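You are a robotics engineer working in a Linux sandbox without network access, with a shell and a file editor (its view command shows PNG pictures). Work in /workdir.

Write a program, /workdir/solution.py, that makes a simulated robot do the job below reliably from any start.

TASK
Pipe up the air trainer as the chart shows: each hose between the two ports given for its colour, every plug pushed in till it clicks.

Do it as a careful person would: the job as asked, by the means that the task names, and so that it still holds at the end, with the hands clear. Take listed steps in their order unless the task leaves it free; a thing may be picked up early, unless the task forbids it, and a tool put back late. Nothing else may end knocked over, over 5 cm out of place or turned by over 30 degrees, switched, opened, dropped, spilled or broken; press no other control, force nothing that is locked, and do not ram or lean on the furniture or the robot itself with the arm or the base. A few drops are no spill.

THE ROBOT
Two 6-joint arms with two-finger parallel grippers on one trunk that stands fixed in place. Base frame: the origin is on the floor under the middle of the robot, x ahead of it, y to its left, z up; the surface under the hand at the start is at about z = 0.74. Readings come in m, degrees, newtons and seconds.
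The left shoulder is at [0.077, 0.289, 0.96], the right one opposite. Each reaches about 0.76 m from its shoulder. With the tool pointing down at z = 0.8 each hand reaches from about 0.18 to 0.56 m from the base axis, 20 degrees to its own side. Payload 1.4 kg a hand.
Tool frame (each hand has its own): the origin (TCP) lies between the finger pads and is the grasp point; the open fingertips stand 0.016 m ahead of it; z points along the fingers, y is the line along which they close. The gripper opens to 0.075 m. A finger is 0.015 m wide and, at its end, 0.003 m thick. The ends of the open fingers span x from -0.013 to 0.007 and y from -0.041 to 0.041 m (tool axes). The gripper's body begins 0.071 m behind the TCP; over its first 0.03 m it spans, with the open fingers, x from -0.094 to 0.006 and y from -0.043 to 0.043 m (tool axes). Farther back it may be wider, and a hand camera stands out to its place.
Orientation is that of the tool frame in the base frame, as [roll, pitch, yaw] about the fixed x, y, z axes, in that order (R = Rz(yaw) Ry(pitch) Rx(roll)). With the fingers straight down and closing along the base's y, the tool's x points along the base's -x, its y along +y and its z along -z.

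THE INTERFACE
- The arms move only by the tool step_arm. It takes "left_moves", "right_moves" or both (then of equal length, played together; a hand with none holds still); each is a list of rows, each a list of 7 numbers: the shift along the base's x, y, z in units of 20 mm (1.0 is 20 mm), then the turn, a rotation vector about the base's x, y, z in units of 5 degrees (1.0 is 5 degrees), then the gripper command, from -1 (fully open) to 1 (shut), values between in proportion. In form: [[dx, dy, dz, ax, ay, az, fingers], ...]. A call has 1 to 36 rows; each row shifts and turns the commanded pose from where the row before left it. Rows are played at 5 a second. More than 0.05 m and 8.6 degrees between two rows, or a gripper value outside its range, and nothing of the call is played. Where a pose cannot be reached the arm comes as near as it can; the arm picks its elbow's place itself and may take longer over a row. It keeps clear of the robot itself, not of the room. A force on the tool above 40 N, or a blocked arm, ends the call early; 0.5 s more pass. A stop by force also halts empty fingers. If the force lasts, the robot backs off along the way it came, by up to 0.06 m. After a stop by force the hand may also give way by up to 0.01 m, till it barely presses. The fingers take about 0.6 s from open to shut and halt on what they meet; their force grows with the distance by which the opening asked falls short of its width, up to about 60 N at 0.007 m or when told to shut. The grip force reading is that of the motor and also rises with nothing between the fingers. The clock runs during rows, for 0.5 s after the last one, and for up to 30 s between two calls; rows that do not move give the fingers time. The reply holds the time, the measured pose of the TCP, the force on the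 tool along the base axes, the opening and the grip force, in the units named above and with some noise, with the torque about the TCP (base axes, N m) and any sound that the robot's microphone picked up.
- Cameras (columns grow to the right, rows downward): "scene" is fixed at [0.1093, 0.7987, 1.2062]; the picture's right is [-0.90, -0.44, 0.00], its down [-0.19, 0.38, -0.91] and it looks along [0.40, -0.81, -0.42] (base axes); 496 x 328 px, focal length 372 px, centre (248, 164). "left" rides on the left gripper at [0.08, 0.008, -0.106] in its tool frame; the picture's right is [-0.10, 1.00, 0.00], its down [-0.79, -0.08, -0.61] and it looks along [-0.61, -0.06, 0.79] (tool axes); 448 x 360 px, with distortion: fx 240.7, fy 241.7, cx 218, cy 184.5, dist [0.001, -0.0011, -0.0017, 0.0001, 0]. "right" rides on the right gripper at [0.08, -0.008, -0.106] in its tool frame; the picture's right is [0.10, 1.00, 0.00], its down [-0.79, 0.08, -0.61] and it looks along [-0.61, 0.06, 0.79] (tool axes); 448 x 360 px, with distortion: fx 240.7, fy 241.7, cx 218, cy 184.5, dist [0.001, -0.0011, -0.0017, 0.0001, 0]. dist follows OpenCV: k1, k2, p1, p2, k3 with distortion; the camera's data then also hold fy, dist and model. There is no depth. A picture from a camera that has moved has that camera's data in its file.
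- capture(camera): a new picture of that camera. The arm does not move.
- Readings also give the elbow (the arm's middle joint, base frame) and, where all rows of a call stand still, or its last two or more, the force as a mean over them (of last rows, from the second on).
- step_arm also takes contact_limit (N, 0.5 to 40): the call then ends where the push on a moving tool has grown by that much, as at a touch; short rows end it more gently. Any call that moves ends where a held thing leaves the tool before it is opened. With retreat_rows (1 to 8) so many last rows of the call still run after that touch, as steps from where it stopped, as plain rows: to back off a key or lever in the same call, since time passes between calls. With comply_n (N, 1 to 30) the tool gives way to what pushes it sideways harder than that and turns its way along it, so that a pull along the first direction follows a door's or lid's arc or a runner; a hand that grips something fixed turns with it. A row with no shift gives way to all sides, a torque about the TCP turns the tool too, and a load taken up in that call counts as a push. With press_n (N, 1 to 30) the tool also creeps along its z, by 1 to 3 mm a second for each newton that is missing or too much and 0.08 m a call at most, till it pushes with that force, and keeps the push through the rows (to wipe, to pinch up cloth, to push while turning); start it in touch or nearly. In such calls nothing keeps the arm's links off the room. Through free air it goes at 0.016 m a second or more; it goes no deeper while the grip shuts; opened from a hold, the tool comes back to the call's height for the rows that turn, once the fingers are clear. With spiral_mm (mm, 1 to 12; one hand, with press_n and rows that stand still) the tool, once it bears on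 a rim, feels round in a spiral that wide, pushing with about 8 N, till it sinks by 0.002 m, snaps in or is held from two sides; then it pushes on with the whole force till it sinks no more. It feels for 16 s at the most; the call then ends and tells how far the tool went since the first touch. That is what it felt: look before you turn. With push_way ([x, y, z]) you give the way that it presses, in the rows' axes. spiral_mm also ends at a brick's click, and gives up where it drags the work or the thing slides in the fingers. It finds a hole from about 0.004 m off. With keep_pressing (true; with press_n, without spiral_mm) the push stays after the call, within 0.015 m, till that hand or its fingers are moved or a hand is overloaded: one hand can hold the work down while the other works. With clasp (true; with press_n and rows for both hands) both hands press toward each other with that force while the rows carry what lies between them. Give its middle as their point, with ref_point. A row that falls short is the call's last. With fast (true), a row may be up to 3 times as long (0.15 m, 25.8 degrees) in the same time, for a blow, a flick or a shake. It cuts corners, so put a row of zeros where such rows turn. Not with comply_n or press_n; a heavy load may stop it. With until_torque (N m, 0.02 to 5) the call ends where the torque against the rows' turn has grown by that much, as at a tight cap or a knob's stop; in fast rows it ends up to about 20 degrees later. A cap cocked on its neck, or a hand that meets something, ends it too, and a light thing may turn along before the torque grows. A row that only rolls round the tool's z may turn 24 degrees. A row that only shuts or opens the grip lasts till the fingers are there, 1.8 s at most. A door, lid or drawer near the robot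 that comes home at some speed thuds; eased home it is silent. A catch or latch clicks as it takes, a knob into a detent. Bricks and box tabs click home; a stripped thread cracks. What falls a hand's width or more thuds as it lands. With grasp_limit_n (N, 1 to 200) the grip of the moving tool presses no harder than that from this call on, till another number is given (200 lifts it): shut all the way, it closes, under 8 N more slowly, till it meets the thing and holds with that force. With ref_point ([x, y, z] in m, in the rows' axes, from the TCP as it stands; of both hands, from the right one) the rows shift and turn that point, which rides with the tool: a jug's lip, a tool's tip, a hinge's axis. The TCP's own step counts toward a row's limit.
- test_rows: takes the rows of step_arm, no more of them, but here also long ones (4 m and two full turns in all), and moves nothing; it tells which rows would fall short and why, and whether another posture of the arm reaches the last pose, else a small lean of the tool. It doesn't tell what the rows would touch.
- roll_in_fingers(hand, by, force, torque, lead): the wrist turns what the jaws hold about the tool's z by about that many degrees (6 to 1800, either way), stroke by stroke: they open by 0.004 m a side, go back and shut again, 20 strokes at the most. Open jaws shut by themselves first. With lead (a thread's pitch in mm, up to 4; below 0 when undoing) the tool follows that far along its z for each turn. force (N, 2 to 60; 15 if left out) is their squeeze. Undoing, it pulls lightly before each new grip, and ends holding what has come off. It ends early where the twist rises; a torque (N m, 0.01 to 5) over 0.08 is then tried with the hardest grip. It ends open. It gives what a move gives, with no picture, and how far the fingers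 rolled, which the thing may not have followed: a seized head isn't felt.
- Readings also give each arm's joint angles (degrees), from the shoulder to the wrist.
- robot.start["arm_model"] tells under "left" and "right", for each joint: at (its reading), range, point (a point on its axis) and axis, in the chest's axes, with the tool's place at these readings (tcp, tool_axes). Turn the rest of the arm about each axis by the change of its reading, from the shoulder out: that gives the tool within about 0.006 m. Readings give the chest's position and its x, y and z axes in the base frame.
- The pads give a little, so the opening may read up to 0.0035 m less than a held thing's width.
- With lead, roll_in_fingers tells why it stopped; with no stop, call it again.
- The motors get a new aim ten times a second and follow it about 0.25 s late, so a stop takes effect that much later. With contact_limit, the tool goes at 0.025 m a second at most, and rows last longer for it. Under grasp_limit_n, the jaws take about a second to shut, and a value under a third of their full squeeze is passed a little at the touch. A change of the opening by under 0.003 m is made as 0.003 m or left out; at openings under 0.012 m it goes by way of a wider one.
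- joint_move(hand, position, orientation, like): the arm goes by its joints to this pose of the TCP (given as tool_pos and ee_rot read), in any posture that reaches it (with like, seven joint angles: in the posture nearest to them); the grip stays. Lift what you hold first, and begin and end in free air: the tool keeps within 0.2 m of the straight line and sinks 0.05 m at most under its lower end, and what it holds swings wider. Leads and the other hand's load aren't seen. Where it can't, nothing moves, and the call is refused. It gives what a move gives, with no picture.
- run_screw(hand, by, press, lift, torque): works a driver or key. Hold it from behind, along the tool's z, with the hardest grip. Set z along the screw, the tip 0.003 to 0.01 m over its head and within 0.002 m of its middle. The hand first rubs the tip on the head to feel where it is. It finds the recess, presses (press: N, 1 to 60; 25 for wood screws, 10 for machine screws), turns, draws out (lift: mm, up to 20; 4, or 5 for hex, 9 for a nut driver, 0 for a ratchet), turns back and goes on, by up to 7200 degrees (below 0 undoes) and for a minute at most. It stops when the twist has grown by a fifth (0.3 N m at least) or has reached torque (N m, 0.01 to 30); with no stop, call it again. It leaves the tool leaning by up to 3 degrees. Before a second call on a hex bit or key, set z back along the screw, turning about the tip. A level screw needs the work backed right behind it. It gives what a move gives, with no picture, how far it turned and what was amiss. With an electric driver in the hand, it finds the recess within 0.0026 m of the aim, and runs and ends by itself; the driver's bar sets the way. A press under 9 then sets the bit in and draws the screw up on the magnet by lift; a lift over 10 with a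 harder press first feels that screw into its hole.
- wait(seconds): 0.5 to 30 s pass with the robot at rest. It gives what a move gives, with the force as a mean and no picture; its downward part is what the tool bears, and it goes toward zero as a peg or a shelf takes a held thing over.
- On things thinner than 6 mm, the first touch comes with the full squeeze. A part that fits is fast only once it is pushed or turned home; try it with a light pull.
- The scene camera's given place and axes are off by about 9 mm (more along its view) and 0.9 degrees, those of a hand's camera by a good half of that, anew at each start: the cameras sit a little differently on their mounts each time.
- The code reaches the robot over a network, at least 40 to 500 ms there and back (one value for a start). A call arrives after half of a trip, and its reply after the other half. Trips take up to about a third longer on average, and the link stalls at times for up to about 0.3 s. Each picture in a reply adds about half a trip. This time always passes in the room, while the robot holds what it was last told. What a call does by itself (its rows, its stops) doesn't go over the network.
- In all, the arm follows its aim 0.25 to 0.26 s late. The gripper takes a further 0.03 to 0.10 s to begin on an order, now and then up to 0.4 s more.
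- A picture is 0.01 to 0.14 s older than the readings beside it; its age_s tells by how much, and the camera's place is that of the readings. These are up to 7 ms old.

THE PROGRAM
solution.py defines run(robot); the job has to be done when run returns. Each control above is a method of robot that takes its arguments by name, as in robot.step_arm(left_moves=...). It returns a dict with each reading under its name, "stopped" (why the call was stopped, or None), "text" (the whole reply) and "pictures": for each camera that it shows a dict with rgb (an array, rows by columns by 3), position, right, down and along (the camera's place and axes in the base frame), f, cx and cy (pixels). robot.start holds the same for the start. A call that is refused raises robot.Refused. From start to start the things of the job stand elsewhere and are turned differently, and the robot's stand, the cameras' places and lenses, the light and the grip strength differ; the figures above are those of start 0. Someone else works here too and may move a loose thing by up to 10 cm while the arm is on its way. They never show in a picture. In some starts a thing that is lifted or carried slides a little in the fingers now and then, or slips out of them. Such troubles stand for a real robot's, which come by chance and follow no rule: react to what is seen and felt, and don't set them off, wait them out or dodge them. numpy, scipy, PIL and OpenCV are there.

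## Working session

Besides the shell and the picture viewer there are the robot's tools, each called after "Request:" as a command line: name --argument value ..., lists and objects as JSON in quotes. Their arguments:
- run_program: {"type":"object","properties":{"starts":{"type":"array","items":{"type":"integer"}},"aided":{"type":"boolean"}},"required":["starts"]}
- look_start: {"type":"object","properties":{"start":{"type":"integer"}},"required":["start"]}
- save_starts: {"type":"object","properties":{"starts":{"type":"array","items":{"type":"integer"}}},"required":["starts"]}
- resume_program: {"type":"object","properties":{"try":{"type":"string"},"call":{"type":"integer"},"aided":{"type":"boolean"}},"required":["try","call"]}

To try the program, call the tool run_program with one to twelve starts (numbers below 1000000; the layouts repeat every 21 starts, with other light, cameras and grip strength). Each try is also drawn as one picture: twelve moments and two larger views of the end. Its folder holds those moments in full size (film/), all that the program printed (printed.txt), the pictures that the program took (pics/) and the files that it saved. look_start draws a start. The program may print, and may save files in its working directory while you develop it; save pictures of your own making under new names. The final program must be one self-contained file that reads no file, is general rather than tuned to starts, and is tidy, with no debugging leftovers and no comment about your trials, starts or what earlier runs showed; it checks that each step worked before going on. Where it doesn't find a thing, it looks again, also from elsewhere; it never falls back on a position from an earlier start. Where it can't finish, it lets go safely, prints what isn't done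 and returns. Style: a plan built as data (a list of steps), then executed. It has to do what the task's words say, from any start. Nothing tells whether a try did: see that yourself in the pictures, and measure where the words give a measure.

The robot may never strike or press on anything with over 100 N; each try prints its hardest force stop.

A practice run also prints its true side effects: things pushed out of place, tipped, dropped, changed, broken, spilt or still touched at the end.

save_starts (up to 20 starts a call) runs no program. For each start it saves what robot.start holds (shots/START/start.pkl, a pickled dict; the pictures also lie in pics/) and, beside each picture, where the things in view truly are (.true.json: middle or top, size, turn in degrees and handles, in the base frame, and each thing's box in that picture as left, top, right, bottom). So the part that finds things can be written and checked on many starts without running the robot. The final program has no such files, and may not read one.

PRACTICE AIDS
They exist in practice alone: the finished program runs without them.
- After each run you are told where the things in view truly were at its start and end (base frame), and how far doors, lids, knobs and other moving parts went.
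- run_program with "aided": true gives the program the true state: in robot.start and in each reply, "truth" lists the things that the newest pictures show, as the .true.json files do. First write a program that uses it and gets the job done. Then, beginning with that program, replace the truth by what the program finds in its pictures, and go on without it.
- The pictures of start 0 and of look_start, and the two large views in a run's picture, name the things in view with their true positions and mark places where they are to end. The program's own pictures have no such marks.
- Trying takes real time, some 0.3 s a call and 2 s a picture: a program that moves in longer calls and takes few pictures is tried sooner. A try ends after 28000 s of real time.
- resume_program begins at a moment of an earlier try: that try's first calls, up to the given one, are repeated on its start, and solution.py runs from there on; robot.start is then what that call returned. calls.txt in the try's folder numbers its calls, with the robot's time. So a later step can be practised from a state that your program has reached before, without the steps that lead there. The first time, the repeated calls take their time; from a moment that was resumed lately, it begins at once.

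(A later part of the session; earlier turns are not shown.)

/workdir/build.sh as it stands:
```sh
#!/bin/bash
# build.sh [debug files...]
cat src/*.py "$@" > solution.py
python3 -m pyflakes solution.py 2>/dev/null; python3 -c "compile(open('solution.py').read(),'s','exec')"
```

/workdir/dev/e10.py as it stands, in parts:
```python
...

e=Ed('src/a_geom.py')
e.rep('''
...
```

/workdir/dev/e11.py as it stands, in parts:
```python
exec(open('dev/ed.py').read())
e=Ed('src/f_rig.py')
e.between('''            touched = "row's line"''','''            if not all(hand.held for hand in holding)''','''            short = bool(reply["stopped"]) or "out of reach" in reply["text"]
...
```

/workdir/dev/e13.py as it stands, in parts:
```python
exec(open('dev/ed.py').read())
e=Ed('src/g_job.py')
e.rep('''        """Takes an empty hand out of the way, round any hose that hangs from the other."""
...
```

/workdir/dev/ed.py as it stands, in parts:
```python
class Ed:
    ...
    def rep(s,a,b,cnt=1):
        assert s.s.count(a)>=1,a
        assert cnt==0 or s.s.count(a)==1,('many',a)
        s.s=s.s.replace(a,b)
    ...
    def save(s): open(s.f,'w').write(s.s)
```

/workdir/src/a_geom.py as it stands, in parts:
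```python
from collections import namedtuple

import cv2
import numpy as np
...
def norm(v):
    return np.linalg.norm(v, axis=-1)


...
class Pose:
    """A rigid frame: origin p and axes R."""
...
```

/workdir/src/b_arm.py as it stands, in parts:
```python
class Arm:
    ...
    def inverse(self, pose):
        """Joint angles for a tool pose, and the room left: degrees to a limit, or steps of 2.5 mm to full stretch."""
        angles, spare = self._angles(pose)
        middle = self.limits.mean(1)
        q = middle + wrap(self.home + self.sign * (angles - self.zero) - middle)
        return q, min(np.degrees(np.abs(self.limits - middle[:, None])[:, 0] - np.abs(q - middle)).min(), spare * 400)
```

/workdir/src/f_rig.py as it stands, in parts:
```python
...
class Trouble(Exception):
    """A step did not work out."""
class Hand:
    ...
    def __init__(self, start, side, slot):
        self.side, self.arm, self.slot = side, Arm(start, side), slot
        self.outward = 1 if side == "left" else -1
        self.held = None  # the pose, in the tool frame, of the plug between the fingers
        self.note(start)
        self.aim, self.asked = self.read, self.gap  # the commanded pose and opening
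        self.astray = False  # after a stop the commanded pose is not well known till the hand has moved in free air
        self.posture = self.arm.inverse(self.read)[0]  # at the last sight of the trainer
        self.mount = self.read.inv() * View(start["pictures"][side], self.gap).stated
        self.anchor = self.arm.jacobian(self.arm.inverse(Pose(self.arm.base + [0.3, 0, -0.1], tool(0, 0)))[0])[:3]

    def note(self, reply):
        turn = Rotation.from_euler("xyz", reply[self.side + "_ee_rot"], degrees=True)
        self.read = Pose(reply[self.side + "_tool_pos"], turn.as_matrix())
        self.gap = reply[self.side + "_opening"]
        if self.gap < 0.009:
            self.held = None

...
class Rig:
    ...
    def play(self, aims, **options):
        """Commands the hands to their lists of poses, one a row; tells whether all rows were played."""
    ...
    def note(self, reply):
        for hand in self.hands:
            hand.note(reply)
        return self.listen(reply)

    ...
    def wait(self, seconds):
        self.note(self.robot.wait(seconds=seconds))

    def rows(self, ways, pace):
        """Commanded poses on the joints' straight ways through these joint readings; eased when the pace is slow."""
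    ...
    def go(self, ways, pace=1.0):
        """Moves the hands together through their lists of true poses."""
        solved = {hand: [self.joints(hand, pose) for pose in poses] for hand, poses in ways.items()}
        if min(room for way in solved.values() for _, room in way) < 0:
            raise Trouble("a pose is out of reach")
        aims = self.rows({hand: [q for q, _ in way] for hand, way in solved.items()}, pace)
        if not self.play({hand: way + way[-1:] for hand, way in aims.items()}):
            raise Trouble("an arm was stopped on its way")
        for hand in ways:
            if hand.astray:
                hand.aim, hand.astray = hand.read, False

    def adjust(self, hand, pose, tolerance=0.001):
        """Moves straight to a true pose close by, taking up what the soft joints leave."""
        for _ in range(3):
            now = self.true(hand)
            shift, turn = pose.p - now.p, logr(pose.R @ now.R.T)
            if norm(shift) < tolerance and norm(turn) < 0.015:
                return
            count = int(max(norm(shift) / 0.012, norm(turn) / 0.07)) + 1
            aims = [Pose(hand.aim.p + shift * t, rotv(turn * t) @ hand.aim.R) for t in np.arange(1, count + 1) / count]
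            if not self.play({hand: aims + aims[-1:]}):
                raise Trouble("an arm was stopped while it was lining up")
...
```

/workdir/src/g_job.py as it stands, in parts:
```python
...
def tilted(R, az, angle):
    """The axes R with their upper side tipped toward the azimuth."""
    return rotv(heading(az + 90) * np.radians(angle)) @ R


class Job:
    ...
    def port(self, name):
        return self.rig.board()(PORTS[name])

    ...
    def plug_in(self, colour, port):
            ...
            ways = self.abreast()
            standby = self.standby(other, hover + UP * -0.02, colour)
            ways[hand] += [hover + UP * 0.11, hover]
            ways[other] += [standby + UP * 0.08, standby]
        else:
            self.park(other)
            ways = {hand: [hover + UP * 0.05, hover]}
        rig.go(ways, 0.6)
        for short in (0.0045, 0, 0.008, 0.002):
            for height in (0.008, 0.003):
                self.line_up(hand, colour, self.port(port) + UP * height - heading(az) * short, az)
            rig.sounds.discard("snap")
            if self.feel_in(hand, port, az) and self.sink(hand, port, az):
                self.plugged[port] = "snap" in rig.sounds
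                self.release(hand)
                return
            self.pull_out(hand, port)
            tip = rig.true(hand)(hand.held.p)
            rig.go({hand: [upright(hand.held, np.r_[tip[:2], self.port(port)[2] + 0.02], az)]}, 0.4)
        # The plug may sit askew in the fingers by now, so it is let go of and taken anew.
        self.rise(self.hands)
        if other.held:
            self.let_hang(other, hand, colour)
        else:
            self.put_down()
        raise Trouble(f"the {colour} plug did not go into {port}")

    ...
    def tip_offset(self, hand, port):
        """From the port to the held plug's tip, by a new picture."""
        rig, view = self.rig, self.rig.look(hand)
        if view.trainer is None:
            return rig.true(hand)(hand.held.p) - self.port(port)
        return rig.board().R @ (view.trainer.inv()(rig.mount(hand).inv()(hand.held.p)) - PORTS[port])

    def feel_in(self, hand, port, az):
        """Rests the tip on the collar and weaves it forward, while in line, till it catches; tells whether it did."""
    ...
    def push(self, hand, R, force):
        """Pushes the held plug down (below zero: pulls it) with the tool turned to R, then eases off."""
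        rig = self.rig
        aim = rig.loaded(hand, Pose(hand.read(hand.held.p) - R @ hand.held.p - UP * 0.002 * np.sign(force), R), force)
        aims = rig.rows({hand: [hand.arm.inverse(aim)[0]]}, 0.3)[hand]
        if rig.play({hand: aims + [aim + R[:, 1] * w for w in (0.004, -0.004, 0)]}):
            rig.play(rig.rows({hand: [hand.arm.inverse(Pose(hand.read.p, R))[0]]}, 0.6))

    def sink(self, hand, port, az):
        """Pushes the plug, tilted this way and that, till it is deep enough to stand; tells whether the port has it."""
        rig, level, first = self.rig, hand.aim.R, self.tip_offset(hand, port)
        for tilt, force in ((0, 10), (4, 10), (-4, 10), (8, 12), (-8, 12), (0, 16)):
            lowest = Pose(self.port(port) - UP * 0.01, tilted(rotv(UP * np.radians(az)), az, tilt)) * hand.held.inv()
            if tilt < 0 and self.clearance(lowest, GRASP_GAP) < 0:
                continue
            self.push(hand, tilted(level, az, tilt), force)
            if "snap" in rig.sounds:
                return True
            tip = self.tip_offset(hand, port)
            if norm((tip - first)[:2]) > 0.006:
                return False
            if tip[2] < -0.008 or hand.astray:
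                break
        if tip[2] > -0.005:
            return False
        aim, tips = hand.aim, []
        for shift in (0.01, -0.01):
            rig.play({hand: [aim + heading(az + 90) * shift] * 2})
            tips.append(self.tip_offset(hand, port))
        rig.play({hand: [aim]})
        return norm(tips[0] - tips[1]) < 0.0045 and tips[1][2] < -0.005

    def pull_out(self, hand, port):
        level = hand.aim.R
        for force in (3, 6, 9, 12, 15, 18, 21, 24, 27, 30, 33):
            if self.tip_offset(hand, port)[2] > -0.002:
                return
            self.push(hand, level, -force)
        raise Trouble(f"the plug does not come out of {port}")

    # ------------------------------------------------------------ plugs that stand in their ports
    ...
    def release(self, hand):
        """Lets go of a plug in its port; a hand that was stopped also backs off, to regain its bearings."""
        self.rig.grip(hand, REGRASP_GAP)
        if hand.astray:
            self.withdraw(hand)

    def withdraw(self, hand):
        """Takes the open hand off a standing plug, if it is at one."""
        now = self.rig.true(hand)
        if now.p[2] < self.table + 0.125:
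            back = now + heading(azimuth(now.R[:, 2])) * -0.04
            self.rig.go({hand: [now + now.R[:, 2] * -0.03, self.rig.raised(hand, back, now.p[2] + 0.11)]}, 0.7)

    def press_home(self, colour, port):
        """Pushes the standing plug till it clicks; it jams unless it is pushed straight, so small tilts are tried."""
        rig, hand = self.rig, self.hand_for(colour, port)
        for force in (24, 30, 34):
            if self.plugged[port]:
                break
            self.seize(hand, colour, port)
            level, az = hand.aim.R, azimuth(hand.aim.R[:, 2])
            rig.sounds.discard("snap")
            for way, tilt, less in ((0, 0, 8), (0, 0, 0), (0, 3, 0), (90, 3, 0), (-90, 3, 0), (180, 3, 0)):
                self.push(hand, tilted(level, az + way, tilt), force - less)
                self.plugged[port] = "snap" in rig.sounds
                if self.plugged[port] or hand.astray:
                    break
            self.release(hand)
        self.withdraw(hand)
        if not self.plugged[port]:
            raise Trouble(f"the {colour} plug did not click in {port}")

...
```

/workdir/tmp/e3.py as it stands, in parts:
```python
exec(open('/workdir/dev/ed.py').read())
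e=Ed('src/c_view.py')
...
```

Request:
run_program --starts '[0]' --aided true

```text
start 0: the program ran to its end; ended at 64 s after 29 calls; force stops 0; side effects: none; picture: runs/028_start0/film.png
truly, at the start (base frame, m): blue hose middle [0.475, 0.349, 0.743]; blue hose plug middle [0.367, 0.392, 0.747], turned -98.0 degrees; blue hose plug middle [0.359, 0.337, 0.747], turned -98.0 degrees; green hose middle [0.51, 0.26, 0.743]; green hose plug middle [0.429, 0.292, 0.747], turned -97.0 degrees; green hose plug middle [0.422, 0.237, 0.747], turned -97.0 degrees; red hose middle [0.536, -0.309, 0.743]; red hose plug middle [0.447, -0.287, 0.747], turned -86.0 degrees; red hose plug middle [0.45, -0.342, 0.747], turned -86.0 degrees; yellow hose middle [0.502, -0.436, 0.743]; yellow hose plug middle [0.411, -0.42, 0.747], turned -82.0 degrees; yellow hose plug middle [0.418, -0.475, 0.747], turned -83.0 degrees; trainer push button middle [0.475, 0.04, 0.799], slid to -0.0 (shut 0.0, open 0.004)
truly, at the end (base frame, m): blue hose middle [0.475, 0.349, 0.743]; blue hose plug middle [0.367, 0.392, 0.747], turned -98.0 degrees; blue hose plug middle [0.359, 0.337, 0.747], turned -98.0 degrees; green hose middle [0.51, 0.26, 0.743]; green hose plug middle [0.429, 0.292, 0.747], turned -97.0 degrees; green hose plug middle [0.422, 0.237, 0.747], turned -97.0 degrees; red hose middle [0.536, -0.309, 0.743]; red hose plug middle [0.447, -0.287, 0.747], turned -86.0 degrees; red hose plug middle [0.45, -0.342, 0.747], turned -86.0 degrees; yellow hose middle [0.502, -0.436, 0.743]; yellow hose plug middle [0.411, -0.42, 0.747], turned -82.0 degrees; yellow hose plug middle [0.418, -0.475, 0.747], turned -83.0 degrees; trainer push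 button middle [0.475, 0.04, 0.799], slid to -0.0 (shut 0.0, open 0.004)
truly, parts that move: trainer push button slides from 0 (shut) to 4 (open) mm: -0 at the start, -0 to -0 on the way, -0 at the end
before res [ 0.1  0.8 -2.8] [-0.6  0.9  0.6] | res [0. 0. 0.] [ 0.  -0.1 -0. ]
before res [-1.5 -1.  -0.8] [-0.6  0.9 -0.1] | res [ 0.  -0.1  0. ] [ 0.  -0.1 -0. ]
before res [1.1 1.2 0.4] [ 0.6 -0.6  0.2] | res [0. 0. 0.] [ 0.  -0.1 -0. ]
before res [-3.6 -1.9 -1. ] [-0.7  1.1  0. ] | res [ 0.  -0.1  0. ] [ 0.  -0.1 -0. ]
jm 12.2 res [-3.2 -1.  -1.5] [-0.6  1.   0.1] []
same res [1.3 1.7 1.4] [ 0.8 -0.6  0.4] | res [ 0.  -0.1  0. ] [0. 0. 0.]
same res [-2.2 -1.8  0.7] [-0.7  0.8 -0.1] | res [ 0.  -0.1  0. ] [0. 0. 0.]
same res [1.9 1.2 1.5] [ 0.8 -0.6  0. ] | res [ 0.  -0.1  0. ] [0. 0. 0.]
same res [-1.8 -0.9 -0.6] [-0.6  0.6 -0.1] | res [ 0.  -0.1  0. ] [0. 0. 0.]
jm 22.8 res [15.7 -1.   1. ] [-0.1 -3.7 -1.8] []
far res [-0.7  1.1 -2.2] [-0.5  1.   0.7] | res [ 0.  -0.1 -0.1] [0. 0. 0.]
far res [-2.1 -2.  -0.2] [-0.6  0.7 -0. ] | res [ 0.  -0.1 -0.1] [0. 0. 0.]
far res [1.2 1.1 1.9] [ 0.6 -0.9  0.4] | res [ 0.  -0.1 -0.1] [0. 0. 0.]
far res [-2.5 -2.1 -0.2] [-0.7  0.8  0. ] | res [ 0.  -0.1 -0.1] [0. 0. 0.]
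offset res [ -7.6  11.9 -13.5] [ 0.7 -0.5  0.5] | res [ 0.  -0.1 -0.1] [0. 0. 0.]
offset res [-13.2   8.8 -15.8] [-0.6  1.   0. ] | res [ 0.  -0.1 -0.1] [0. 0. 0.]
offset res [ -8.   11.3 -14. ] [ 0.7 -0.5  0.5] | res [ 0.  -0.1 -0.1] [0. 0. 0.]
offset res [-12.2   8.2 -15.2] [-0.9  0.7  0.1] | res [ 0.  -0.1 -0.1] [0. 0. 0.]
jm 43.4 res [ 1.9 -1.4  3.1] [-0.5 -1.3 -0.6] []
mended res [1.9 1.3 0.3] [ 0.8 -0.7  0.2] | res [ 0.  -0.1 -0.1] [0. 0. 0.]
mended res [-1.8 -1.4  0.9] [-0.5  0.6 -0.2] | res [ 0.  -0.1 -0.1] [0. 0. 0.]
mended res [2.4 1.4 0.9] [ 0.8 -0.7  0.5] | res [ 0.  -0.1 -0.1] [0. 0. 0.]
mended res [-4.2 -2.  -1.9] [-0.5  1.1 -0.1] | res [ 0.  -0.1 -0.1] [-0.  -0.  -0.1]
jm 55.6 res [3.7 2.4 4.7] [ 1.1 -1.7  0.6] []
0.0201
high res [1.5 1.5 1.5] [ 0.6 -0.7  0.4] | res [-0.1  0.  -0.1] [0. 0. 0.]
high res [-3.2 -1.9 -0.1] [-0.5  0.8 -0. ] | res [ 0.  -0.1 -0.1] [0. 0. 0.]
high res [1.5 0.8 0.6] [ 0.8 -0.7  0.6] | res [ 0.  -0.1 -0.1] [0. 0. 0.]
high res [-3.4 -1.4 -0.3] [-0.6  0.8 -0.1] | res [ 0.  -0.1 -0.1] [-0.  -0.  -0.1]
```

```bash
cd /workdir && cat dev/ed.py && cat > tmp/e1.py <<'EOF'
exec(open('/workdir/dev/ed.py').read())
e = Ed('src/f_rig.py')
e.rep('''        self.astray = False  # after a stop the commanded pose is not well known till the hand has moved in free air
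''', '''        self.astray = False  # after a stop the commanded pose is known only roughly
''')
e.rep('''        self.gap = reply[self.side + "_opening"]
''', '''        self.gap, self.angles = reply[self.side + "_opening"], reply[self.side + "_joint angles"]
''')
e.rep('''            if hand.astray:
                hand.aim, hand.astray = hand.read, False
''', '''            if hand.astray:
                self.restate(hand)

    def restate(self, hand):
        """Makes the commanded pose of a hand in free air known again, for a joint move sets it outright."""
        angles = Rotation.from_matrix(hand.aim.R).as_euler("xyz", degrees=True)
        with suppress(self.robot.Refused):
            reply = self.note(self.robot.joint_move(
                hand=hand.side, position=hand.aim.p.tolist(), orientation=angles.tolist(), like=list(hand.angles)))
            hand.astray = bool(reply["stopped"])
            if hand.astray:
                hand.aim = hand.read
''')
e.save()
e = Ed('src/a_geom.py')
e.rep('from collections import namedtuple\n', 'from collections import namedtuple\nfrom contextlib import suppress\n')
e.save()
e = Ed('src/g_job.py')
e.rep('''        for short in (0.0045, 0, 0.008, 0.002):''', '''        for short in (0.0045, 0, 0.008, 0.002, 0.006):''')
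e.rep('''            if self.feel_in(hand, port, az) and self.sink(hand, port, az):
                self.plugged[port] = "snap" in rig.sounds
                self.release(hand)
                return
            self.pull_out(hand, port)
''', '''            if (self.feel_in(hand, port, az) and self.sink(hand, port, az)) or not self.pull_out(hand, port):
                self.plugged[port] = "snap" in rig.sounds
                self.release(hand)
                return
''')
e.rep('''        """Pushes the held plug down (below zero: pulls it) with the tool turned to R, then eases off."""
''', '''        """Pushes the held plug down (below zero: pulls it) with the tool turned to R; tells whether it ran through."""
''')
e.rep('''        if rig.play({hand: aims + [aim + R[:, 1] * w for w in (0.004, -0.004, 0)]}):
            rig.play(rig.rows({hand: [hand.arm.inverse(Pose(hand.read.p, R))[0]]}, 0.6))
''', '''        return (rig.play({hand: aims + [aim + R[:, 1] * w for w in (0.004, -0.004, 0)]})
                and rig.play(rig.rows({hand: [hand.arm.inverse(Pose(hand.read.p, R))[0]]}, 0.6)))
''')
e.rep('''            self.push(hand, tilted(level, az, tilt), force)
            if "snap" in rig.sounds:
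                return True
            tip = self.tip_offset(hand, port)
            if norm((tip - first)[:2]) > 0.006:
                return False
            if tip[2] < -0.008 or hand.astray:
                break
''', '''            through = self.push(hand, tilted(level, az, tilt), force)
            if "snap" in rig.sounds:
                return True
            tip = self.tip_offset(hand, port)
            if norm((tip - first)[:2]) > 0.006 or tip[2] > max(-0.001, first[2] + 0.002):
                return False
            if tip[2] < -0.008 or not through:
                break
''')
e.rep('''        level = hand.aim.R
        for force in (3, 6, 9, 12, 15, 18, 21, 24, 27, 30, 33):
            if self.tip_offset(hand, port)[2] > -0.002:
                return
            self.push(hand, level, -force)
        raise Trouble(f"the plug does not come out of {port}")
''', '''        """Pulls at the held plug, harder and harder; tells whether it is out of the port."""
        level, forces = hand.aim.R, [*range(3, 34, 3), 33, 33, 33]
        while self.tip_offset(hand, port)[2] < -0.002:
            if not forces:
                return False
            self.push(hand, level, -forces.pop(0))
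        return True
''')
e.rep('''                self.push(hand, tilted(level, az + way, tilt), force - less)
                self.plugged[port] = "snap" in rig.sounds
                if self.plugged[port] or hand.astray:
''', '''                through = self.push(hand, tilted(level, az + way, tilt), force - less)
                self.plugged[port] = "snap" in rig.sounds
                if self.plugged[port] or not through:
''')
e.rep('''        self.pull_out(hand, port)
        del self.plugged[port]
        self.rig.wait(1)
''', '''        if not self.pull_out(hand, port):
            self.release(hand)
            self.withdraw(hand)
            raise Trouble(f"the {colour} plug does not come out of {port}")
        del self.plugged[port]
        self.rig.wait(1)
''')
e.save()
EOF
python3 tmp/e1.py && cat dev/faults.py
```

```text
class Ed:
    def __init__(s,f): s.f=f; s.s=open(f).read()
    def rep(s,a,b,cnt=1):
        assert s.s.count(a)>=1,a
        assert cnt==0 or s.s.count(a)==1,('many',a)
        s.s=s.s.replace(a,b)
    def between(s,a,b,new):
        i=s.s.index(a); j=s.s.index(b,i) if b else len(s.s)
        s.s=s.s[:i]+new+s.s[j:]
    def save(s): open(s.f,'w').write(s.s)


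# ---- development only: the fingers let go on purpose, to try the recovery
FAULT = {}
def fault(job, kind, colour):
    if not FAULT:
        h = int(sum(abs(x) for x in SPY.start['left_joint angles']) * 10 + 0.5)
        FAULT.update(kind=KINDS[h % len(KINDS)], colour=list(CHART)[h // len(KINDS) % 4]); say('FAULT plan', FAULT)
    if (kind, colour) == (FAULT['kind'], FAULT['colour']):
        FAULT['kind'] = 'done'
        for hand in job.hands:
            if hand.held: say('FAULT', kind, hand.side); job.rig.grip(hand, 0.03); job.rig.grip(hand, 0)
KINDS = ['second', 'whole']
_press_home = Job.press_home
def press_home(self, colour, port):
    try: _press_home(self, colour, port)
    except Trouble as e: raise
    fault(self, 'second', colour)
Job.press_home = press_home
_take_hanging = Job.take_hanging
def take_hanging(self, hand, colour):
    fault(self, 'whole', colour); _take_hanging(self, hand, colour)
Job.take_hanging = take_hanging
```

```bash
cd /workdir && ./build.sh dev/debug.py && python3 -c "print([s%21 for s in (108,6376,220,2100,2123,2147,2169,2195,2217,2244,2267,2277)])" && df -h /workdir | tail -1
```

```text
[3, 13, 10, 0, 2, 5, 6, 11, 12, 18, 20, 9]
/dev/vda        252G  8.4G   73G  11% /
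```

Request:
run_program --starts '[108,6376,220,2100,2123,2147,2169,2195,2217,2244,2267,2277]' --aided true

```text
start 108: the program ran to its end; ended at 898 s after 569 calls; force stops 0; side effects: none; picture: runs/029_start108/film.png
truly, at the start (base frame, m): blue hose middle [0.587, 0.305, 0.743]; blue hose plug middle [0.491, 0.371, 0.747], turned -111.0 degrees; blue hose plug middle [0.471, 0.319, 0.747], turned -111.0 degrees; green hose middle [0.596, 0.206, 0.743]; green hose plug middle [0.539, 0.264, 0.747], turned -128.0 degrees; green hose plug middle [0.504, 0.22, 0.747], turned -128.0 degrees; red hose middle [0.505, -0.313, 0.743]; red hose plug middle [0.417, -0.287, 0.747], turned -89.0 degrees; red hose plug middle [0.418, -0.343, 0.747], turned -89.0 degrees; yellow hose middle [0.606, -0.412, 0.743]; yellow hose plug middle [0.517, -0.435, 0.747], turned -58.0 degrees; yellow hose plug middle [0.547, -0.483, 0.747], turned -58.0 degrees
truly, at the end (base frame, m): blue hose middle [0.606, 0.024, 0.822]; blue hose plug middle [0.58, -0.085, 0.812], turned -114.0 degrees; blue hose plug middle [0.575, 0.12, 0.812], turned 0.0 degrees; green hose middle [0.475, 0.079, 0.825]; green hose plug middle [0.475, 0.035, 0.812], turned -106.0 degrees; green hose plug middle [0.485, 0.12, 0.813], turned -69.0 degrees; red hose middle [0.553, -0.069, 0.83]; red hose plug middle [0.58, -0.03, 0.812], turned -55.0 degrees; red hose plug middle [0.475, -0.055, 0.812], turned -49.0 degrees; yellow hose middle [0.533, -0.132, 0.825]; yellow hose plug middle [0.58, -0.14, 0.812], turned -117.0 degrees; yellow hose plug middle [0.475, -0.134, 0.812], turned -37.0 degrees; trainer push button middle [0.475, -0.01, 0.799], slid to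 -0.0 (shut 0.0, open 0.004)
truly, parts that move: trainer push button slides from 0 (shut) to 4 (open) mm: -0 at the start, -0 to -0 on the way, -0 at the end
569 898s real 3446 MB 156

start 6376: the program ran to its end; ended at 781 s after 526 calls; force stops 0; side effects: none; picture: runs/029_start6376/film.png
truly, at the start (base frame, m): blue hose middle [0.515, 0.431, 0.743]; blue hose plug middle [0.407, 0.476, 0.747], turned -98.0 degrees; blue hose plug middle [0.4, 0.42, 0.747], turned -99.0 degrees; green hose middle [0.605, 0.376, 0.744]; green hose plug middle [0.515, 0.39, 0.747], turned -80.0 degrees; green hose plug middle [0.526, 0.334, 0.747], turned -80.0 degrees; red hose middle [0.635, -0.234, 0.743]; red hose plug middle [0.544, -0.252, 0.747], turned -61.0 degrees; red hose plug middle [0.572, -0.301, 0.747], turned -61.0 degrees; yellow hose middle [0.528, -0.26, 0.743]; yellow hose plug middle [0.438, -0.241, 0.747], turned -84.0 degrees; yellow hose plug middle [0.444, -0.297, 0.747], turned -85.0 degrees; trainer push button middle [0.475, 0.09, 0.799], slid to -0.0 (shut 0.0, open 0.004)
truly, at the end (base frame, m): blue hose middle [0.598, 0.123, 0.817]; blue hose plug middle [0.58, 0.015, 0.812], turned -124.0 degrees; blue hose plug middle [0.575, 0.22, 0.813], turned 5.0 degrees; green hose middle [0.61, 0.361, 0.743]; green hose plug middle [0.528, 0.345, 0.747], turned -62.0 degrees; green hose plug middle [0.531, 0.327, 0.747], turned -82.0 degrees; red hose middle [0.532, 0.061, 0.825]; red hose plug middle [0.475, 0.045, 0.812], turned -125.0 degrees; red hose plug middle [0.58, 0.07, 0.812], turned -60.0 degrees; yellow hose middle [0.536, -0.032, 0.826]; yellow hose plug middle [0.58, -0.04, 0.812], turned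 -130.0 degrees; yellow hose plug middle [0.475, -0.035, 0.812], turned -32.0 degrees; piping chart middle [0.761, -0.035, 0.873], turned -83.0 degrees
truly, parts that move: trainer push button slides from 0 (shut) to 4 (open) mm: -0 at the start, -0 to -0 on the way, -0 at the end
the green plug does not lie as expected
the green plug does not lie as expected
the green plug does not lie as expected
the green plug does not lie as expected
the green plug does not lie as expected
the green plug does not lie as expected
the green plug does not lie as expected
526 781s real 2733 MB 154

start 220: the program ran to its end; ended at 871 s after 598 calls; force stops 0; side effects: none; picture: runs/029_start220/film.png
truly, at the start (base frame, m): blue hose middle [0.477, 0.4, 0.743]; blue hose plug middle [0.383, 0.469, 0.747], turned -112.0 degrees; blue hose plug middle [0.361, 0.417, 0.747], turned -112.0 degrees; green hose middle [0.46, 0.272, 0.743]; green hose plug middle [0.405, 0.343, 0.747], turned -124.0 degrees; green hose plug middle [0.374, 0.296, 0.747], turned -124.0 degrees; red hose middle [0.427, -0.258, 0.743]; red hose plug middle [0.356, -0.198, 0.747], turned -113.0 degrees; red hose plug middle [0.336, -0.251, 0.747], turned -112.0 degrees; yellow hose middle [0.439, -0.385, 0.743]; yellow hose plug middle [0.361, -0.336, 0.747], turned -105.0 degrees; yellow hose plug middle [0.347, -0.39, 0.747], turned -105.0 degrees; trainer push button middle [0.475, 0.04, 0.799], slid to -0.0 (shut 0.0, open 0.004)
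truly, at the end (base frame, m): blue hose middle [0.605, 0.072, 0.82]; blue hose plug middle [0.58, -0.035, 0.812], turned -151.0 degrees; blue hose plug middle [0.574, 0.17, 0.812], turned 10.0 degrees; green hose middle [0.513, 0.122, 0.879]; green hose plug middle [0.485, 0.17, 0.812], turned -108.0 degrees; green hose plug middle [0.475, 0.085, 0.812], turned 147.0 degrees; red hose middle [0.533, 0.009, 0.826]; red hose plug middle [0.475, -0.005, 0.813], turned -147.0 degrees; yellow hose middle [0.542, -0.067, 0.889]; yellow hose plug middle [0.474, -0.085, 0.812], turned 10.0 degrees; yellow hose plug middle [0.58, -0.09, 0.812], turned -53.0 degrees; trainer push button middle [0.475, 0.04, 0.799], slid to -0.0 (shut 0.0, open 0.004)
truly, parts that move: trainer push button slides from 0 (shut) to 4 (open) mm: -0 at the start, -0 to -0 on the way, -0 at the end
the red plug does not lie as expected
598 870s real 3414 MB 160

start 2100: the program ran to its end; ended at 1058 s after 567 calls; force stops 0; side effects: none; picture: runs/029_start2100/film.png
truly, at the start (base frame, m): blue hose middle [0.475, 0.349, 0.743]; blue hose plug middle [0.367, 0.392, 0.747], turned -98.0 degrees; blue hose plug middle [0.359, 0.337, 0.747], turned -98.0 degrees; green hose middle [0.51, 0.26, 0.743]; green hose plug middle [0.429, 0.292, 0.747], turned -97.0 degrees; green hose plug middle [0.422, 0.237, 0.747], turned -97.0 degrees; red hose middle [0.536, -0.309, 0.743]; red hose plug middle [0.447, -0.287, 0.747], turned -86.0 degrees; red hose plug middle [0.45, -0.342, 0.747], turned -86.0 degrees; yellow hose middle [0.502, -0.436, 0.743]; yellow hose plug middle [0.411, -0.42, 0.747], turned -82.0 degrees; yellow hose plug middle [0.418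, -0.475, 0.747], turned -83.0 degrees; trainer push button middle [0.475, 0.04, 0.799], slid to -0.0 (shut 0.0, open 0.004)
truly, at the end (base frame, m): blue hose middle [0.588, 0.075, 0.819]; blue hose plug middle [0.58, -0.035, 0.812], turned -108.0 degrees; blue hose plug middle [0.575, 0.17, 0.812], turned -40.0 degrees; green hose middle [0.518, 0.124, 0.875]; green hose plug middle [0.485, 0.17, 0.812], turned -130.0 degrees; green hose plug middle [0.475, 0.085, 0.812], turned -145.0 degrees; red hose middle [0.535, 0.005, 0.824]; red hose plug middle [0.475, -0.005, 0.812], turned -147.0 degrees; red hose plug middle [0.58, 0.02, 0.812], turned -49.0 degrees; yellow hose middle [0.535, -0.074, 0.83]; yellow hose plug middle [0.58, -0.09, 0.812], turned -132.0 degrees; yellow hose plug middle [0.475, -0.085, 0.812], turned -33.0 degrees; trainer push button middle [0.475, 0.04, 0.799], slid to -0.0 (shut 0.0, open 0.004)
truly, parts that move: trainer push button slides from 0 (shut) to 4 (open) mm: -0 at the start, -0 to -0 on the way, -0 at the end
567 1058s real 3832 MB 156

start 2123: the program ran to its end; ended at 972 s after 690 calls; force stops 0; side effects: none; picture: runs/029_start2123/film.png
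truly, at the start (base frame, m): blue hose middle [0.551, 0.393, 0.743]; blue hose plug middle [0.439, 0.425, 0.747], turned -92.0 degrees; blue hose plug middle [0.437, 0.369, 0.747], turned -92.0 degrees; green hose middle [0.413, 0.279, 0.743]; green hose plug middle [0.33, 0.313, 0.747], turned -94.0 degrees; green hose plug middle [0.326, 0.257, 0.747], turned -94.0 degrees; red hose middle [0.577, -0.249, 0.743]; red hose plug middle [0.481, -0.24, 0.747], turned -65.0 degrees; red hose plug middle [0.505, -0.291, 0.747], turned -65.0 degrees; yellow hose middle [0.405, -0.375, 0.743]; yellow hose plug middle [0.315, -0.394, 0.747], turned -61.0 degrees; yellow hose plug middle [0.342, -0.443, 0.747], turned -61.0 degrees; trainer push button middle [0.475, 0.04, 0.799], slid to -0.0 (shut 0.0, open 0.004)
truly, at the end (base frame, m): blue hose middle [0.63, 0.069, 0.862]; blue hose plug middle [0.575, 0.17, 0.812], turned -99.0 degrees; blue hose plug middle [0.58, -0.035, 0.812], turned -76.0 degrees; green hose middle [0.499, 0.131, 0.831]; green hose plug middle [0.475, 0.085, 0.812], turned -152.0 degrees; green hose plug middle [0.485, 0.17, 0.812], turned 4.0 degrees; red hose middle [0.552, -0.024, 0.838]; red hose plug middle [0.58, 0.02, 0.812], turned -43.0 degrees; red hose plug middle [0.475, -0.005, 0.812], turned -49.0 degrees; yellow hose middle [0.545, -0.063, 0.886]; yellow hose plug middle [0.475, -0.085, 0.812], turned 8.0 degrees; yellow hose plug middle [0.58, -0.09, 0.812], turned -47.0 degrees; trainer push button middle [0.475, 0.04, 0.799], slid to -0.0 (shut 0.0, open 0.004)
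truly, parts that move: trainer push button slides from 0 (shut) to 4 (open) mm: -0 at the start, -0 to -0 on the way, -0 at the end
the blue plug did not go into main valve IN
690 972s real 4006 MB 160

start 2147: the program ran to its end; ended at 845 s after 613 calls; force stops 0; side effects: none; picture: runs/029_start2147/film.png
truly, at the start (base frame, m): blue hose middle [0.636, 0.47, 0.743]; blue hose plug middle [0.52, 0.458, 0.747], turned -70.0 degrees; blue hose plug middle [0.539, 0.405, 0.747], turned -70.0 degrees; green hose middle [0.49, 0.253, 0.743]; green hose plug middle [0.415, 0.286, 0.747], turned -105.0 degrees; green hose plug middle [0.398, 0.24, 0.747], turned -106.0 degrees; red hose middle [0.608, -0.286, 0.743]; red hose plug middle [0.524, -0.251, 0.747], turned -95.0 degrees; red hose plug middle [0.519, -0.306, 0.747], turned -95.0 degrees; yellow hose middle [0.462, -0.312, 0.743]; yellow hose plug middle [0.394, -0.246, 0.747], turned -111.0 degrees; yellow hose plug middle [0.374, -0.298, 0.747], turned -111.0 degrees; trainer push button middle [0.475, 0.04, 0.799], slid to -0.0 (shut 0.0, open 0.004)
truly, at the end (base frame, m): blue hose middle [0.628, 0.061, 0.83]; blue hose plug middle [0.575, 0.17, 0.812], turned -172.0 degrees; blue hose plug middle [0.58, -0.035, 0.812], turned -111.0 degrees; green hose middle [0.523, 0.132, 0.869]; green hose plug middle [0.485, 0.17, 0.812], turned -128.0 degrees; green hose plug middle [0.475, 0.085, 0.812], turned -145.0 degrees; red hose middle [0.553, -0.017, 0.831]; red hose plug middle [0.475, -0.005, 0.812], turned -30.0 degrees; yellow hose middle [0.545, -0.058, 0.876]; yellow hose plug middle [0.475, -0.085, 0.812], turned -42.0 degrees; yellow hose plug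 middle [0.58, -0.09, 0.812], turned -32.0 degrees; trainer push button middle [0.475, 0.04, 0.799], slid to -0.0 (shut 0.0, open 0.004)
truly, parts that move: trainer push button slides from 0 (shut) to 4 (open) mm: -0 at the start, -0 to -0 on the way, -0 at the end
613 845s real 3398 MB 156

start 2169: the program ran to its end; ended at 848 s after 617 calls; force stops 0; side effects: none; picture: runs/029_start2169/film.png
truly, at the start (base frame, m): blue hose middle [0.62, 0.416, 0.743]; blue hose plug middle [0.521, 0.479, 0.747], turned -108.0 degrees; blue hose plug middle [0.503, 0.426, 0.747], turned -109.0 degrees; green hose middle [0.438, 0.251, 0.743]; green hose plug middle [0.358, 0.278, 0.747], turned -98.0 degrees; green hose plug middle [0.349, 0.223, 0.747], turned -99.0 degrees; red hose middle [0.626, -0.288, 0.743]; red hose plug middle [0.541, -0.254, 0.747], turned -94.0 degrees; red hose plug middle [0.537, -0.31, 0.747], turned -94.0 degrees; yellow hose middle [0.505, -0.388, 0.743]; yellow hose plug middle [0.429, -0.336, 0.747], turned -107.0 degrees; yellow hose plug middle [0.413, -0.389, 0.747], turned -107.0 degrees; trainer push button middle [0.475, 0.04, 0.799], slid to -0.0 (shut 0.0, open 0.004)
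truly, at the end (base frame, m): blue hose middle [0.608, 0.073, 0.822]; blue hose plug middle [0.58, -0.035, 0.812], turned -124.0 degrees; blue hose plug middle [0.575, 0.17, 0.812], turned -3.0 degrees; green hose middle [0.519, 0.127, 0.873]; green hose plug middle [0.485, 0.17, 0.812], turned -132.0 degrees; green hose plug middle [0.475, 0.085, 0.812], turned -150.0 degrees; red hose middle [0.551, -0.02, 0.83]; red hose plug middle [0.58, 0.02, 0.812], turned -76.0 degrees; red hose plug middle [0.475, -0.005, 0.812], turned -32.0 degrees; yellow hose middle [0.534, -0.08, 0.829]; yellow hose plug middle [0.58, -0.09, 0.812], turned -126.0 degrees; yellow hose plug middle [0.475, -0.085, 0.812], turned -36.0 degrees; trainer push button middle [0.475, 0.04, 0.799], slid to -0.0 (shut 0.0, open 0.004)
truly, parts that move: trainer push button slides from 0 (shut) to 4 (open) mm: -0 at the start, -0 to -0 on the way, -0 at the end
617 848s real 3397 MB 158

start 2195: the program ran to its end; ended at 859 s after 607 calls; force stops 0; side effects: none; picture: runs/029_start2195/film.png
truly, at the start (base frame, m): blue hose middle [0.439, 0.418, 0.743]; blue hose plug middle [0.324, 0.397, 0.747], turned -66.0 degrees; blue hose plug middle [0.347, 0.346, 0.747], turned -66.0 degrees; green hose middle [0.497, 0.304, 0.743]; green hose plug middle [0.408, 0.294, 0.747], turned -65.0 degrees; green hose plug middle [0.432, 0.243, 0.747], turned -65.0 degrees; red hose middle [0.448, -0.262, 0.743]; red hose plug middle [0.355, -0.278, 0.747], turned -58.0 degrees; red hose plug middle [0.385, -0.326, 0.747], turned -59.0 degrees; yellow hose middle [0.584, -0.449, 0.743]; yellow hose plug middle [0.495, -0.423, 0.747], turned -89.0 degrees; yellow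 hose plug middle [0.496, -0.479, 0.747], turned -89.0 degrees; trainer push button middle [0.475, 0.04, 0.799], slid to -0.0 (shut 0.0, open 0.004)
truly, at the end (base frame, m): blue hose middle [0.596, 0.075, 0.818]; blue hose plug middle [0.58, -0.035, 0.812], turned -112.0 degrees; blue hose plug middle [0.575, 0.17, 0.812], turned 6.0 degrees; green hose middle [0.515, 0.121, 0.879]; green hose plug middle [0.485, 0.17, 0.812], turned -129.0 degrees; green hose plug middle [0.475, 0.085, 0.812], turned -173.0 degrees; red hose middle [0.532, 0.009, 0.825]; red hose plug middle [0.475, -0.005, 0.813], turned -142.0 degrees; yellow hose middle [0.536, -0.076, 0.829]; yellow hose plug middle [0.58, -0.09, 0.812], turned -130.0 degrees; yellow hose plug middle [0.475, -0.085, 0.812], turned -34.0 degrees; trainer push button middle [0.475, 0.04, 0.799], slid to -0.0 (shut 0.0, open 0.004)
truly, parts that move: trainer push button slides from 0 (shut) to 4 (open) mm: -0 at the start, -0 to -0 on the way, -0 at the end
607 859s real 3301 MB 157

start 2217: the program ran to its end; ended at 935 s after 624 calls; force stops 0; side effects: none; picture: runs/029_start2217/film.png
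truly, at the start (base frame, m): blue hose middle [0.522, 0.345, 0.743]; blue hose plug middle [0.446, 0.434, 0.747], turned -125.0 degrees; blue hose plug middle [0.413, 0.388, 0.747], turned -125.0 degrees; green hose middle [0.439, 0.268, 0.743]; green hose plug middle [0.35, 0.281, 0.747], turned -80.0 degrees; green hose plug middle [0.36, 0.226, 0.747], turned -80.0 degrees; red hose middle [0.667, -0.273, 0.743]; red hose plug middle [0.578, -0.293, 0.747], turned -95.0 degrees; yellow hose middle [0.434, -0.26, 0.743]; yellow hose plug middle [0.339, -0.259, 0.747], turned -68.0 degrees; yellow hose plug middle [0.36, -0.311, 0.747], turned -68.0 degrees; trainer push button middle [0.475, 0.04, 0.799], slid to -0.0 (shut 0.0, open 0.004)
truly, at the end (base frame, m): blue hose middle [0.636, 0.064, 0.851]; blue hose plug middle [0.575, 0.17, 0.812], turned -128.0 degrees; blue hose plug middle [0.58, -0.035, 0.812], turned -150.0 degrees; green hose middle [0.513, 0.123, 0.881]; green hose plug middle [0.485, 0.17, 0.812], turned -127.0 degrees; green hose plug middle [0.475, 0.085, 0.812], turned -167.0 degrees; red hose middle [0.553, -0.007, 0.828]; red hose plug middle [0.475, -0.005, 0.812], turned -25.0 degrees; yellow hose middle [0.534, -0.086, 0.827]; yellow hose plug middle [0.58, -0.09, 0.812], turned -118.0 degrees; yellow hose plug middle [0.474, -0.085, 0.812], turned -38.0 degrees; trainer push button middle [0.475, 0.04, 0.799], slid to -0.0 (shut 0.0, open 0.004)
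truly, parts that move: trainer push button slides from 0 (shut) to 4 (open) mm: -0 at the start, -0 to -0 on the way, -0 at the end
624 935s real 3745 MB 159

start 2244: the program ran to its end; ended at 937 s after 586 calls; force stops 0; side effects: none; picture: runs/029_start2244/film.png
truly, at the start (base frame, m): blue hose middle [0.48, 0.334, 0.743]; blue hose plug middle [0.377, 0.389, 0.747], turned -105.0 degrees; blue hose plug middle [0.363, 0.335, 0.747], turned -105.0 degrees; green hose middle [0.521, 0.263, 0.744]; green hose plug middle [0.453, 0.322, 0.747], turned -114.0 degrees; green hose plug middle [0.43, 0.266, 0.747], turned -114.0 degrees; red hose middle [0.553, -0.306, 0.743]; red hose plug middle [0.48, -0.249, 0.747], turned -110.0 degrees; red hose plug middle [0.461, -0.302, 0.747], turned -110.0 degrees; yellow hose middle [0.545, -0.43, 0.743]; yellow hose plug middle [0.455, -0.411, 0.747], turned -84.0 degrees; yellow hose plug middle [0.46, -0.467, 0.747], turned -84.0 degrees; trainer push button middle [0.475, 0.04, 0.799], slid to -0.0 (shut 0.0, open 0.004)
truly, at the end (base frame, m): blue hose middle [0.606, 0.074, 0.829]; blue hose plug middle [0.58, -0.035, 0.812], turned -119.0 degrees; blue hose plug middle [0.575, 0.17, 0.812], turned -2.0 degrees; green hose middle [0.516, 0.123, 0.876]; green hose plug middle [0.485, 0.17, 0.812], turned -128.0 degrees; green hose plug middle [0.475, 0.085, 0.812], turned 175.0 degrees; red hose middle [0.553, -0.017, 0.832]; red hose plug middle [0.58, 0.02, 0.812], turned -53.0 degrees; red hose plug middle [0.475, -0.005, 0.812], turned -34.0 degrees; yellow hose middle [0.534, -0.08, 0.827]; yellow hose plug middle [0.58, -0.09, 0.813], turned -120.0 degrees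; yellow hose plug middle [0.475, -0.085, 0.812], turned -40.0 degrees; trainer push button middle [0.475, 0.04, 0.799], slid to -0.0 (shut 0.0, open 0.004)
truly, parts that move: trainer push button slides from 0 (shut) to 4 (open) mm: -0 at the start, -0 to -0 on the way, -0 at the end
the green plug does not lie as expected
586 937s real 3695 MB 159

start 2267: the program ran to its end; ended at 860 s after 611 calls; force stops 0; side effects: none; picture: runs/029_start2267/film.png
truly, at the start (base frame, m): blue hose middle [0.47, 0.369, 0.743]; blue hose plug middle [0.36, 0.408, 0.747], turned -96.0 degrees; blue hose plug middle [0.354, 0.352, 0.747], turned -96.0 degrees; green hose middle [0.425, 0.285, 0.743]; green hose plug middle [0.337, 0.301, 0.747], turned -82.0 degrees; green hose plug middle [0.345, 0.246, 0.747], turned -82.0 degrees; red hose middle [0.487, -0.258, 0.743]; red hose plug middle [0.393, -0.262, 0.747], turned -65.0 degrees; red hose plug middle [0.417, -0.313, 0.747], turned -65.0 degrees; yellow hose middle [0.512, -0.368, 0.743]; yellow hose plug middle [0.42, -0.371, 0.747], turned -71.0 degrees; yellow hose plug middle [0.438, -0.424, 0.747], turned -71.0 degrees; trainer push button middle [0.475, 0.04, 0.799], slid to -0.0 (shut 0.0, open 0.004)
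truly, at the end (base frame, m): blue hose middle [0.606, 0.075, 0.83]; blue hose plug middle [0.58, -0.035, 0.812], turned -114.0 degrees; blue hose plug middle [0.575, 0.17, 0.812], turned 5.0 degrees; green hose middle [0.514, 0.121, 0.88]; green hose plug middle [0.485, 0.17, 0.812], turned -131.0 degrees; green hose plug middle [0.475, 0.085, 0.812], turned -168.0 degrees; red hose middle [0.553, -0.017, 0.829]; red hose plug middle [0.58, 0.02, 0.812], turned -39.0 degrees; red hose plug middle [0.475, -0.005, 0.813], turned -50.0 degrees; yellow hose middle [0.534, -0.067, 0.84]; yellow hose plug middle [0.58, -0.09, 0.812], turned -120.0 degrees; yellow hose plug middle [0.474, -0.085, 0.812], turned -37.0 degrees; trainer push button middle [0.475, 0.04, 0.799], slid to -0.0 (shut 0.0, open 0.004)
truly, parts that move: trainer push button slides from 0 (shut) to 4 (open) mm: -0 at the start, -0 to -0 on the way, -0 at the end
611 860s real 3341 MB 159

start 2277: the program ran to its end; ended at 892 s after 561 calls; force stops 0; side effects: none; picture: runs/029_start2277/film.png
truly, at the start (base frame, m): blue hose middle [0.503, 0.337, 0.743]; blue hose plug middle [0.425, 0.423, 0.747], turned -124.0 degrees; blue hose plug middle [0.393, 0.377, 0.747], turned -124.0 degrees; green hose middle [0.464, 0.215, 0.771]; green hose plug middle [0.408, 0.272, 0.747], turned -108.0 degrees; green hose plug middle [0.39, 0.219, 0.747], turned -108.0 degrees; red hose middle [0.526, -0.256, 0.743]; red hose plug middle [0.432, -0.25, 0.747], turned -72.0 degrees; red hose plug middle [0.449, -0.303, 0.747], turned -72.0 degrees; yellow hose middle [0.61, -0.361, 0.743]; yellow hose plug middle [0.518, -0.361, 0.747], turned -73.0 degrees; yellow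 hose plug middle [0.534, -0.414, 0.747], turned -73.0 degrees; trainer push button middle [0.475, 0.04, 0.799], slid to -0.0 (shut 0.0, open 0.004)
truly, at the end (base frame, m): blue hose middle [0.613, 0.073, 0.829]; blue hose plug middle [0.58, -0.035, 0.812], turned -128.0 degrees; blue hose plug middle [0.575, 0.17, 0.812], turned 5.0 degrees; green hose middle [0.491, 0.138, 0.885]; green hose plug middle [0.485, 0.17, 0.812], turned 8.0 degrees; green hose plug middle [0.475, 0.085, 0.812], turned 174.0 degrees; red hose middle [0.552, -0.019, 0.831]; red hose plug middle [0.475, -0.005, 0.812], turned -49.0 degrees; yellow hose middle [0.533, -0.082, 0.825]; yellow hose plug middle [0.58, -0.09, 0.812], turned -117.0 degrees; yellow hose plug middle [0.475, -0.085, 0.812], turned -53.0 degrees; trainer push button middle [0.475, 0.04, 0.799], slid to -0.0 (shut 0.0, open 0.004)
truly, parts that move: trainer push button slides from 0 (shut) to 4 (open) mm: -0 at the start, -0 to -0 on the way, -0 at the end
561 892s real 3501 MB 160
```

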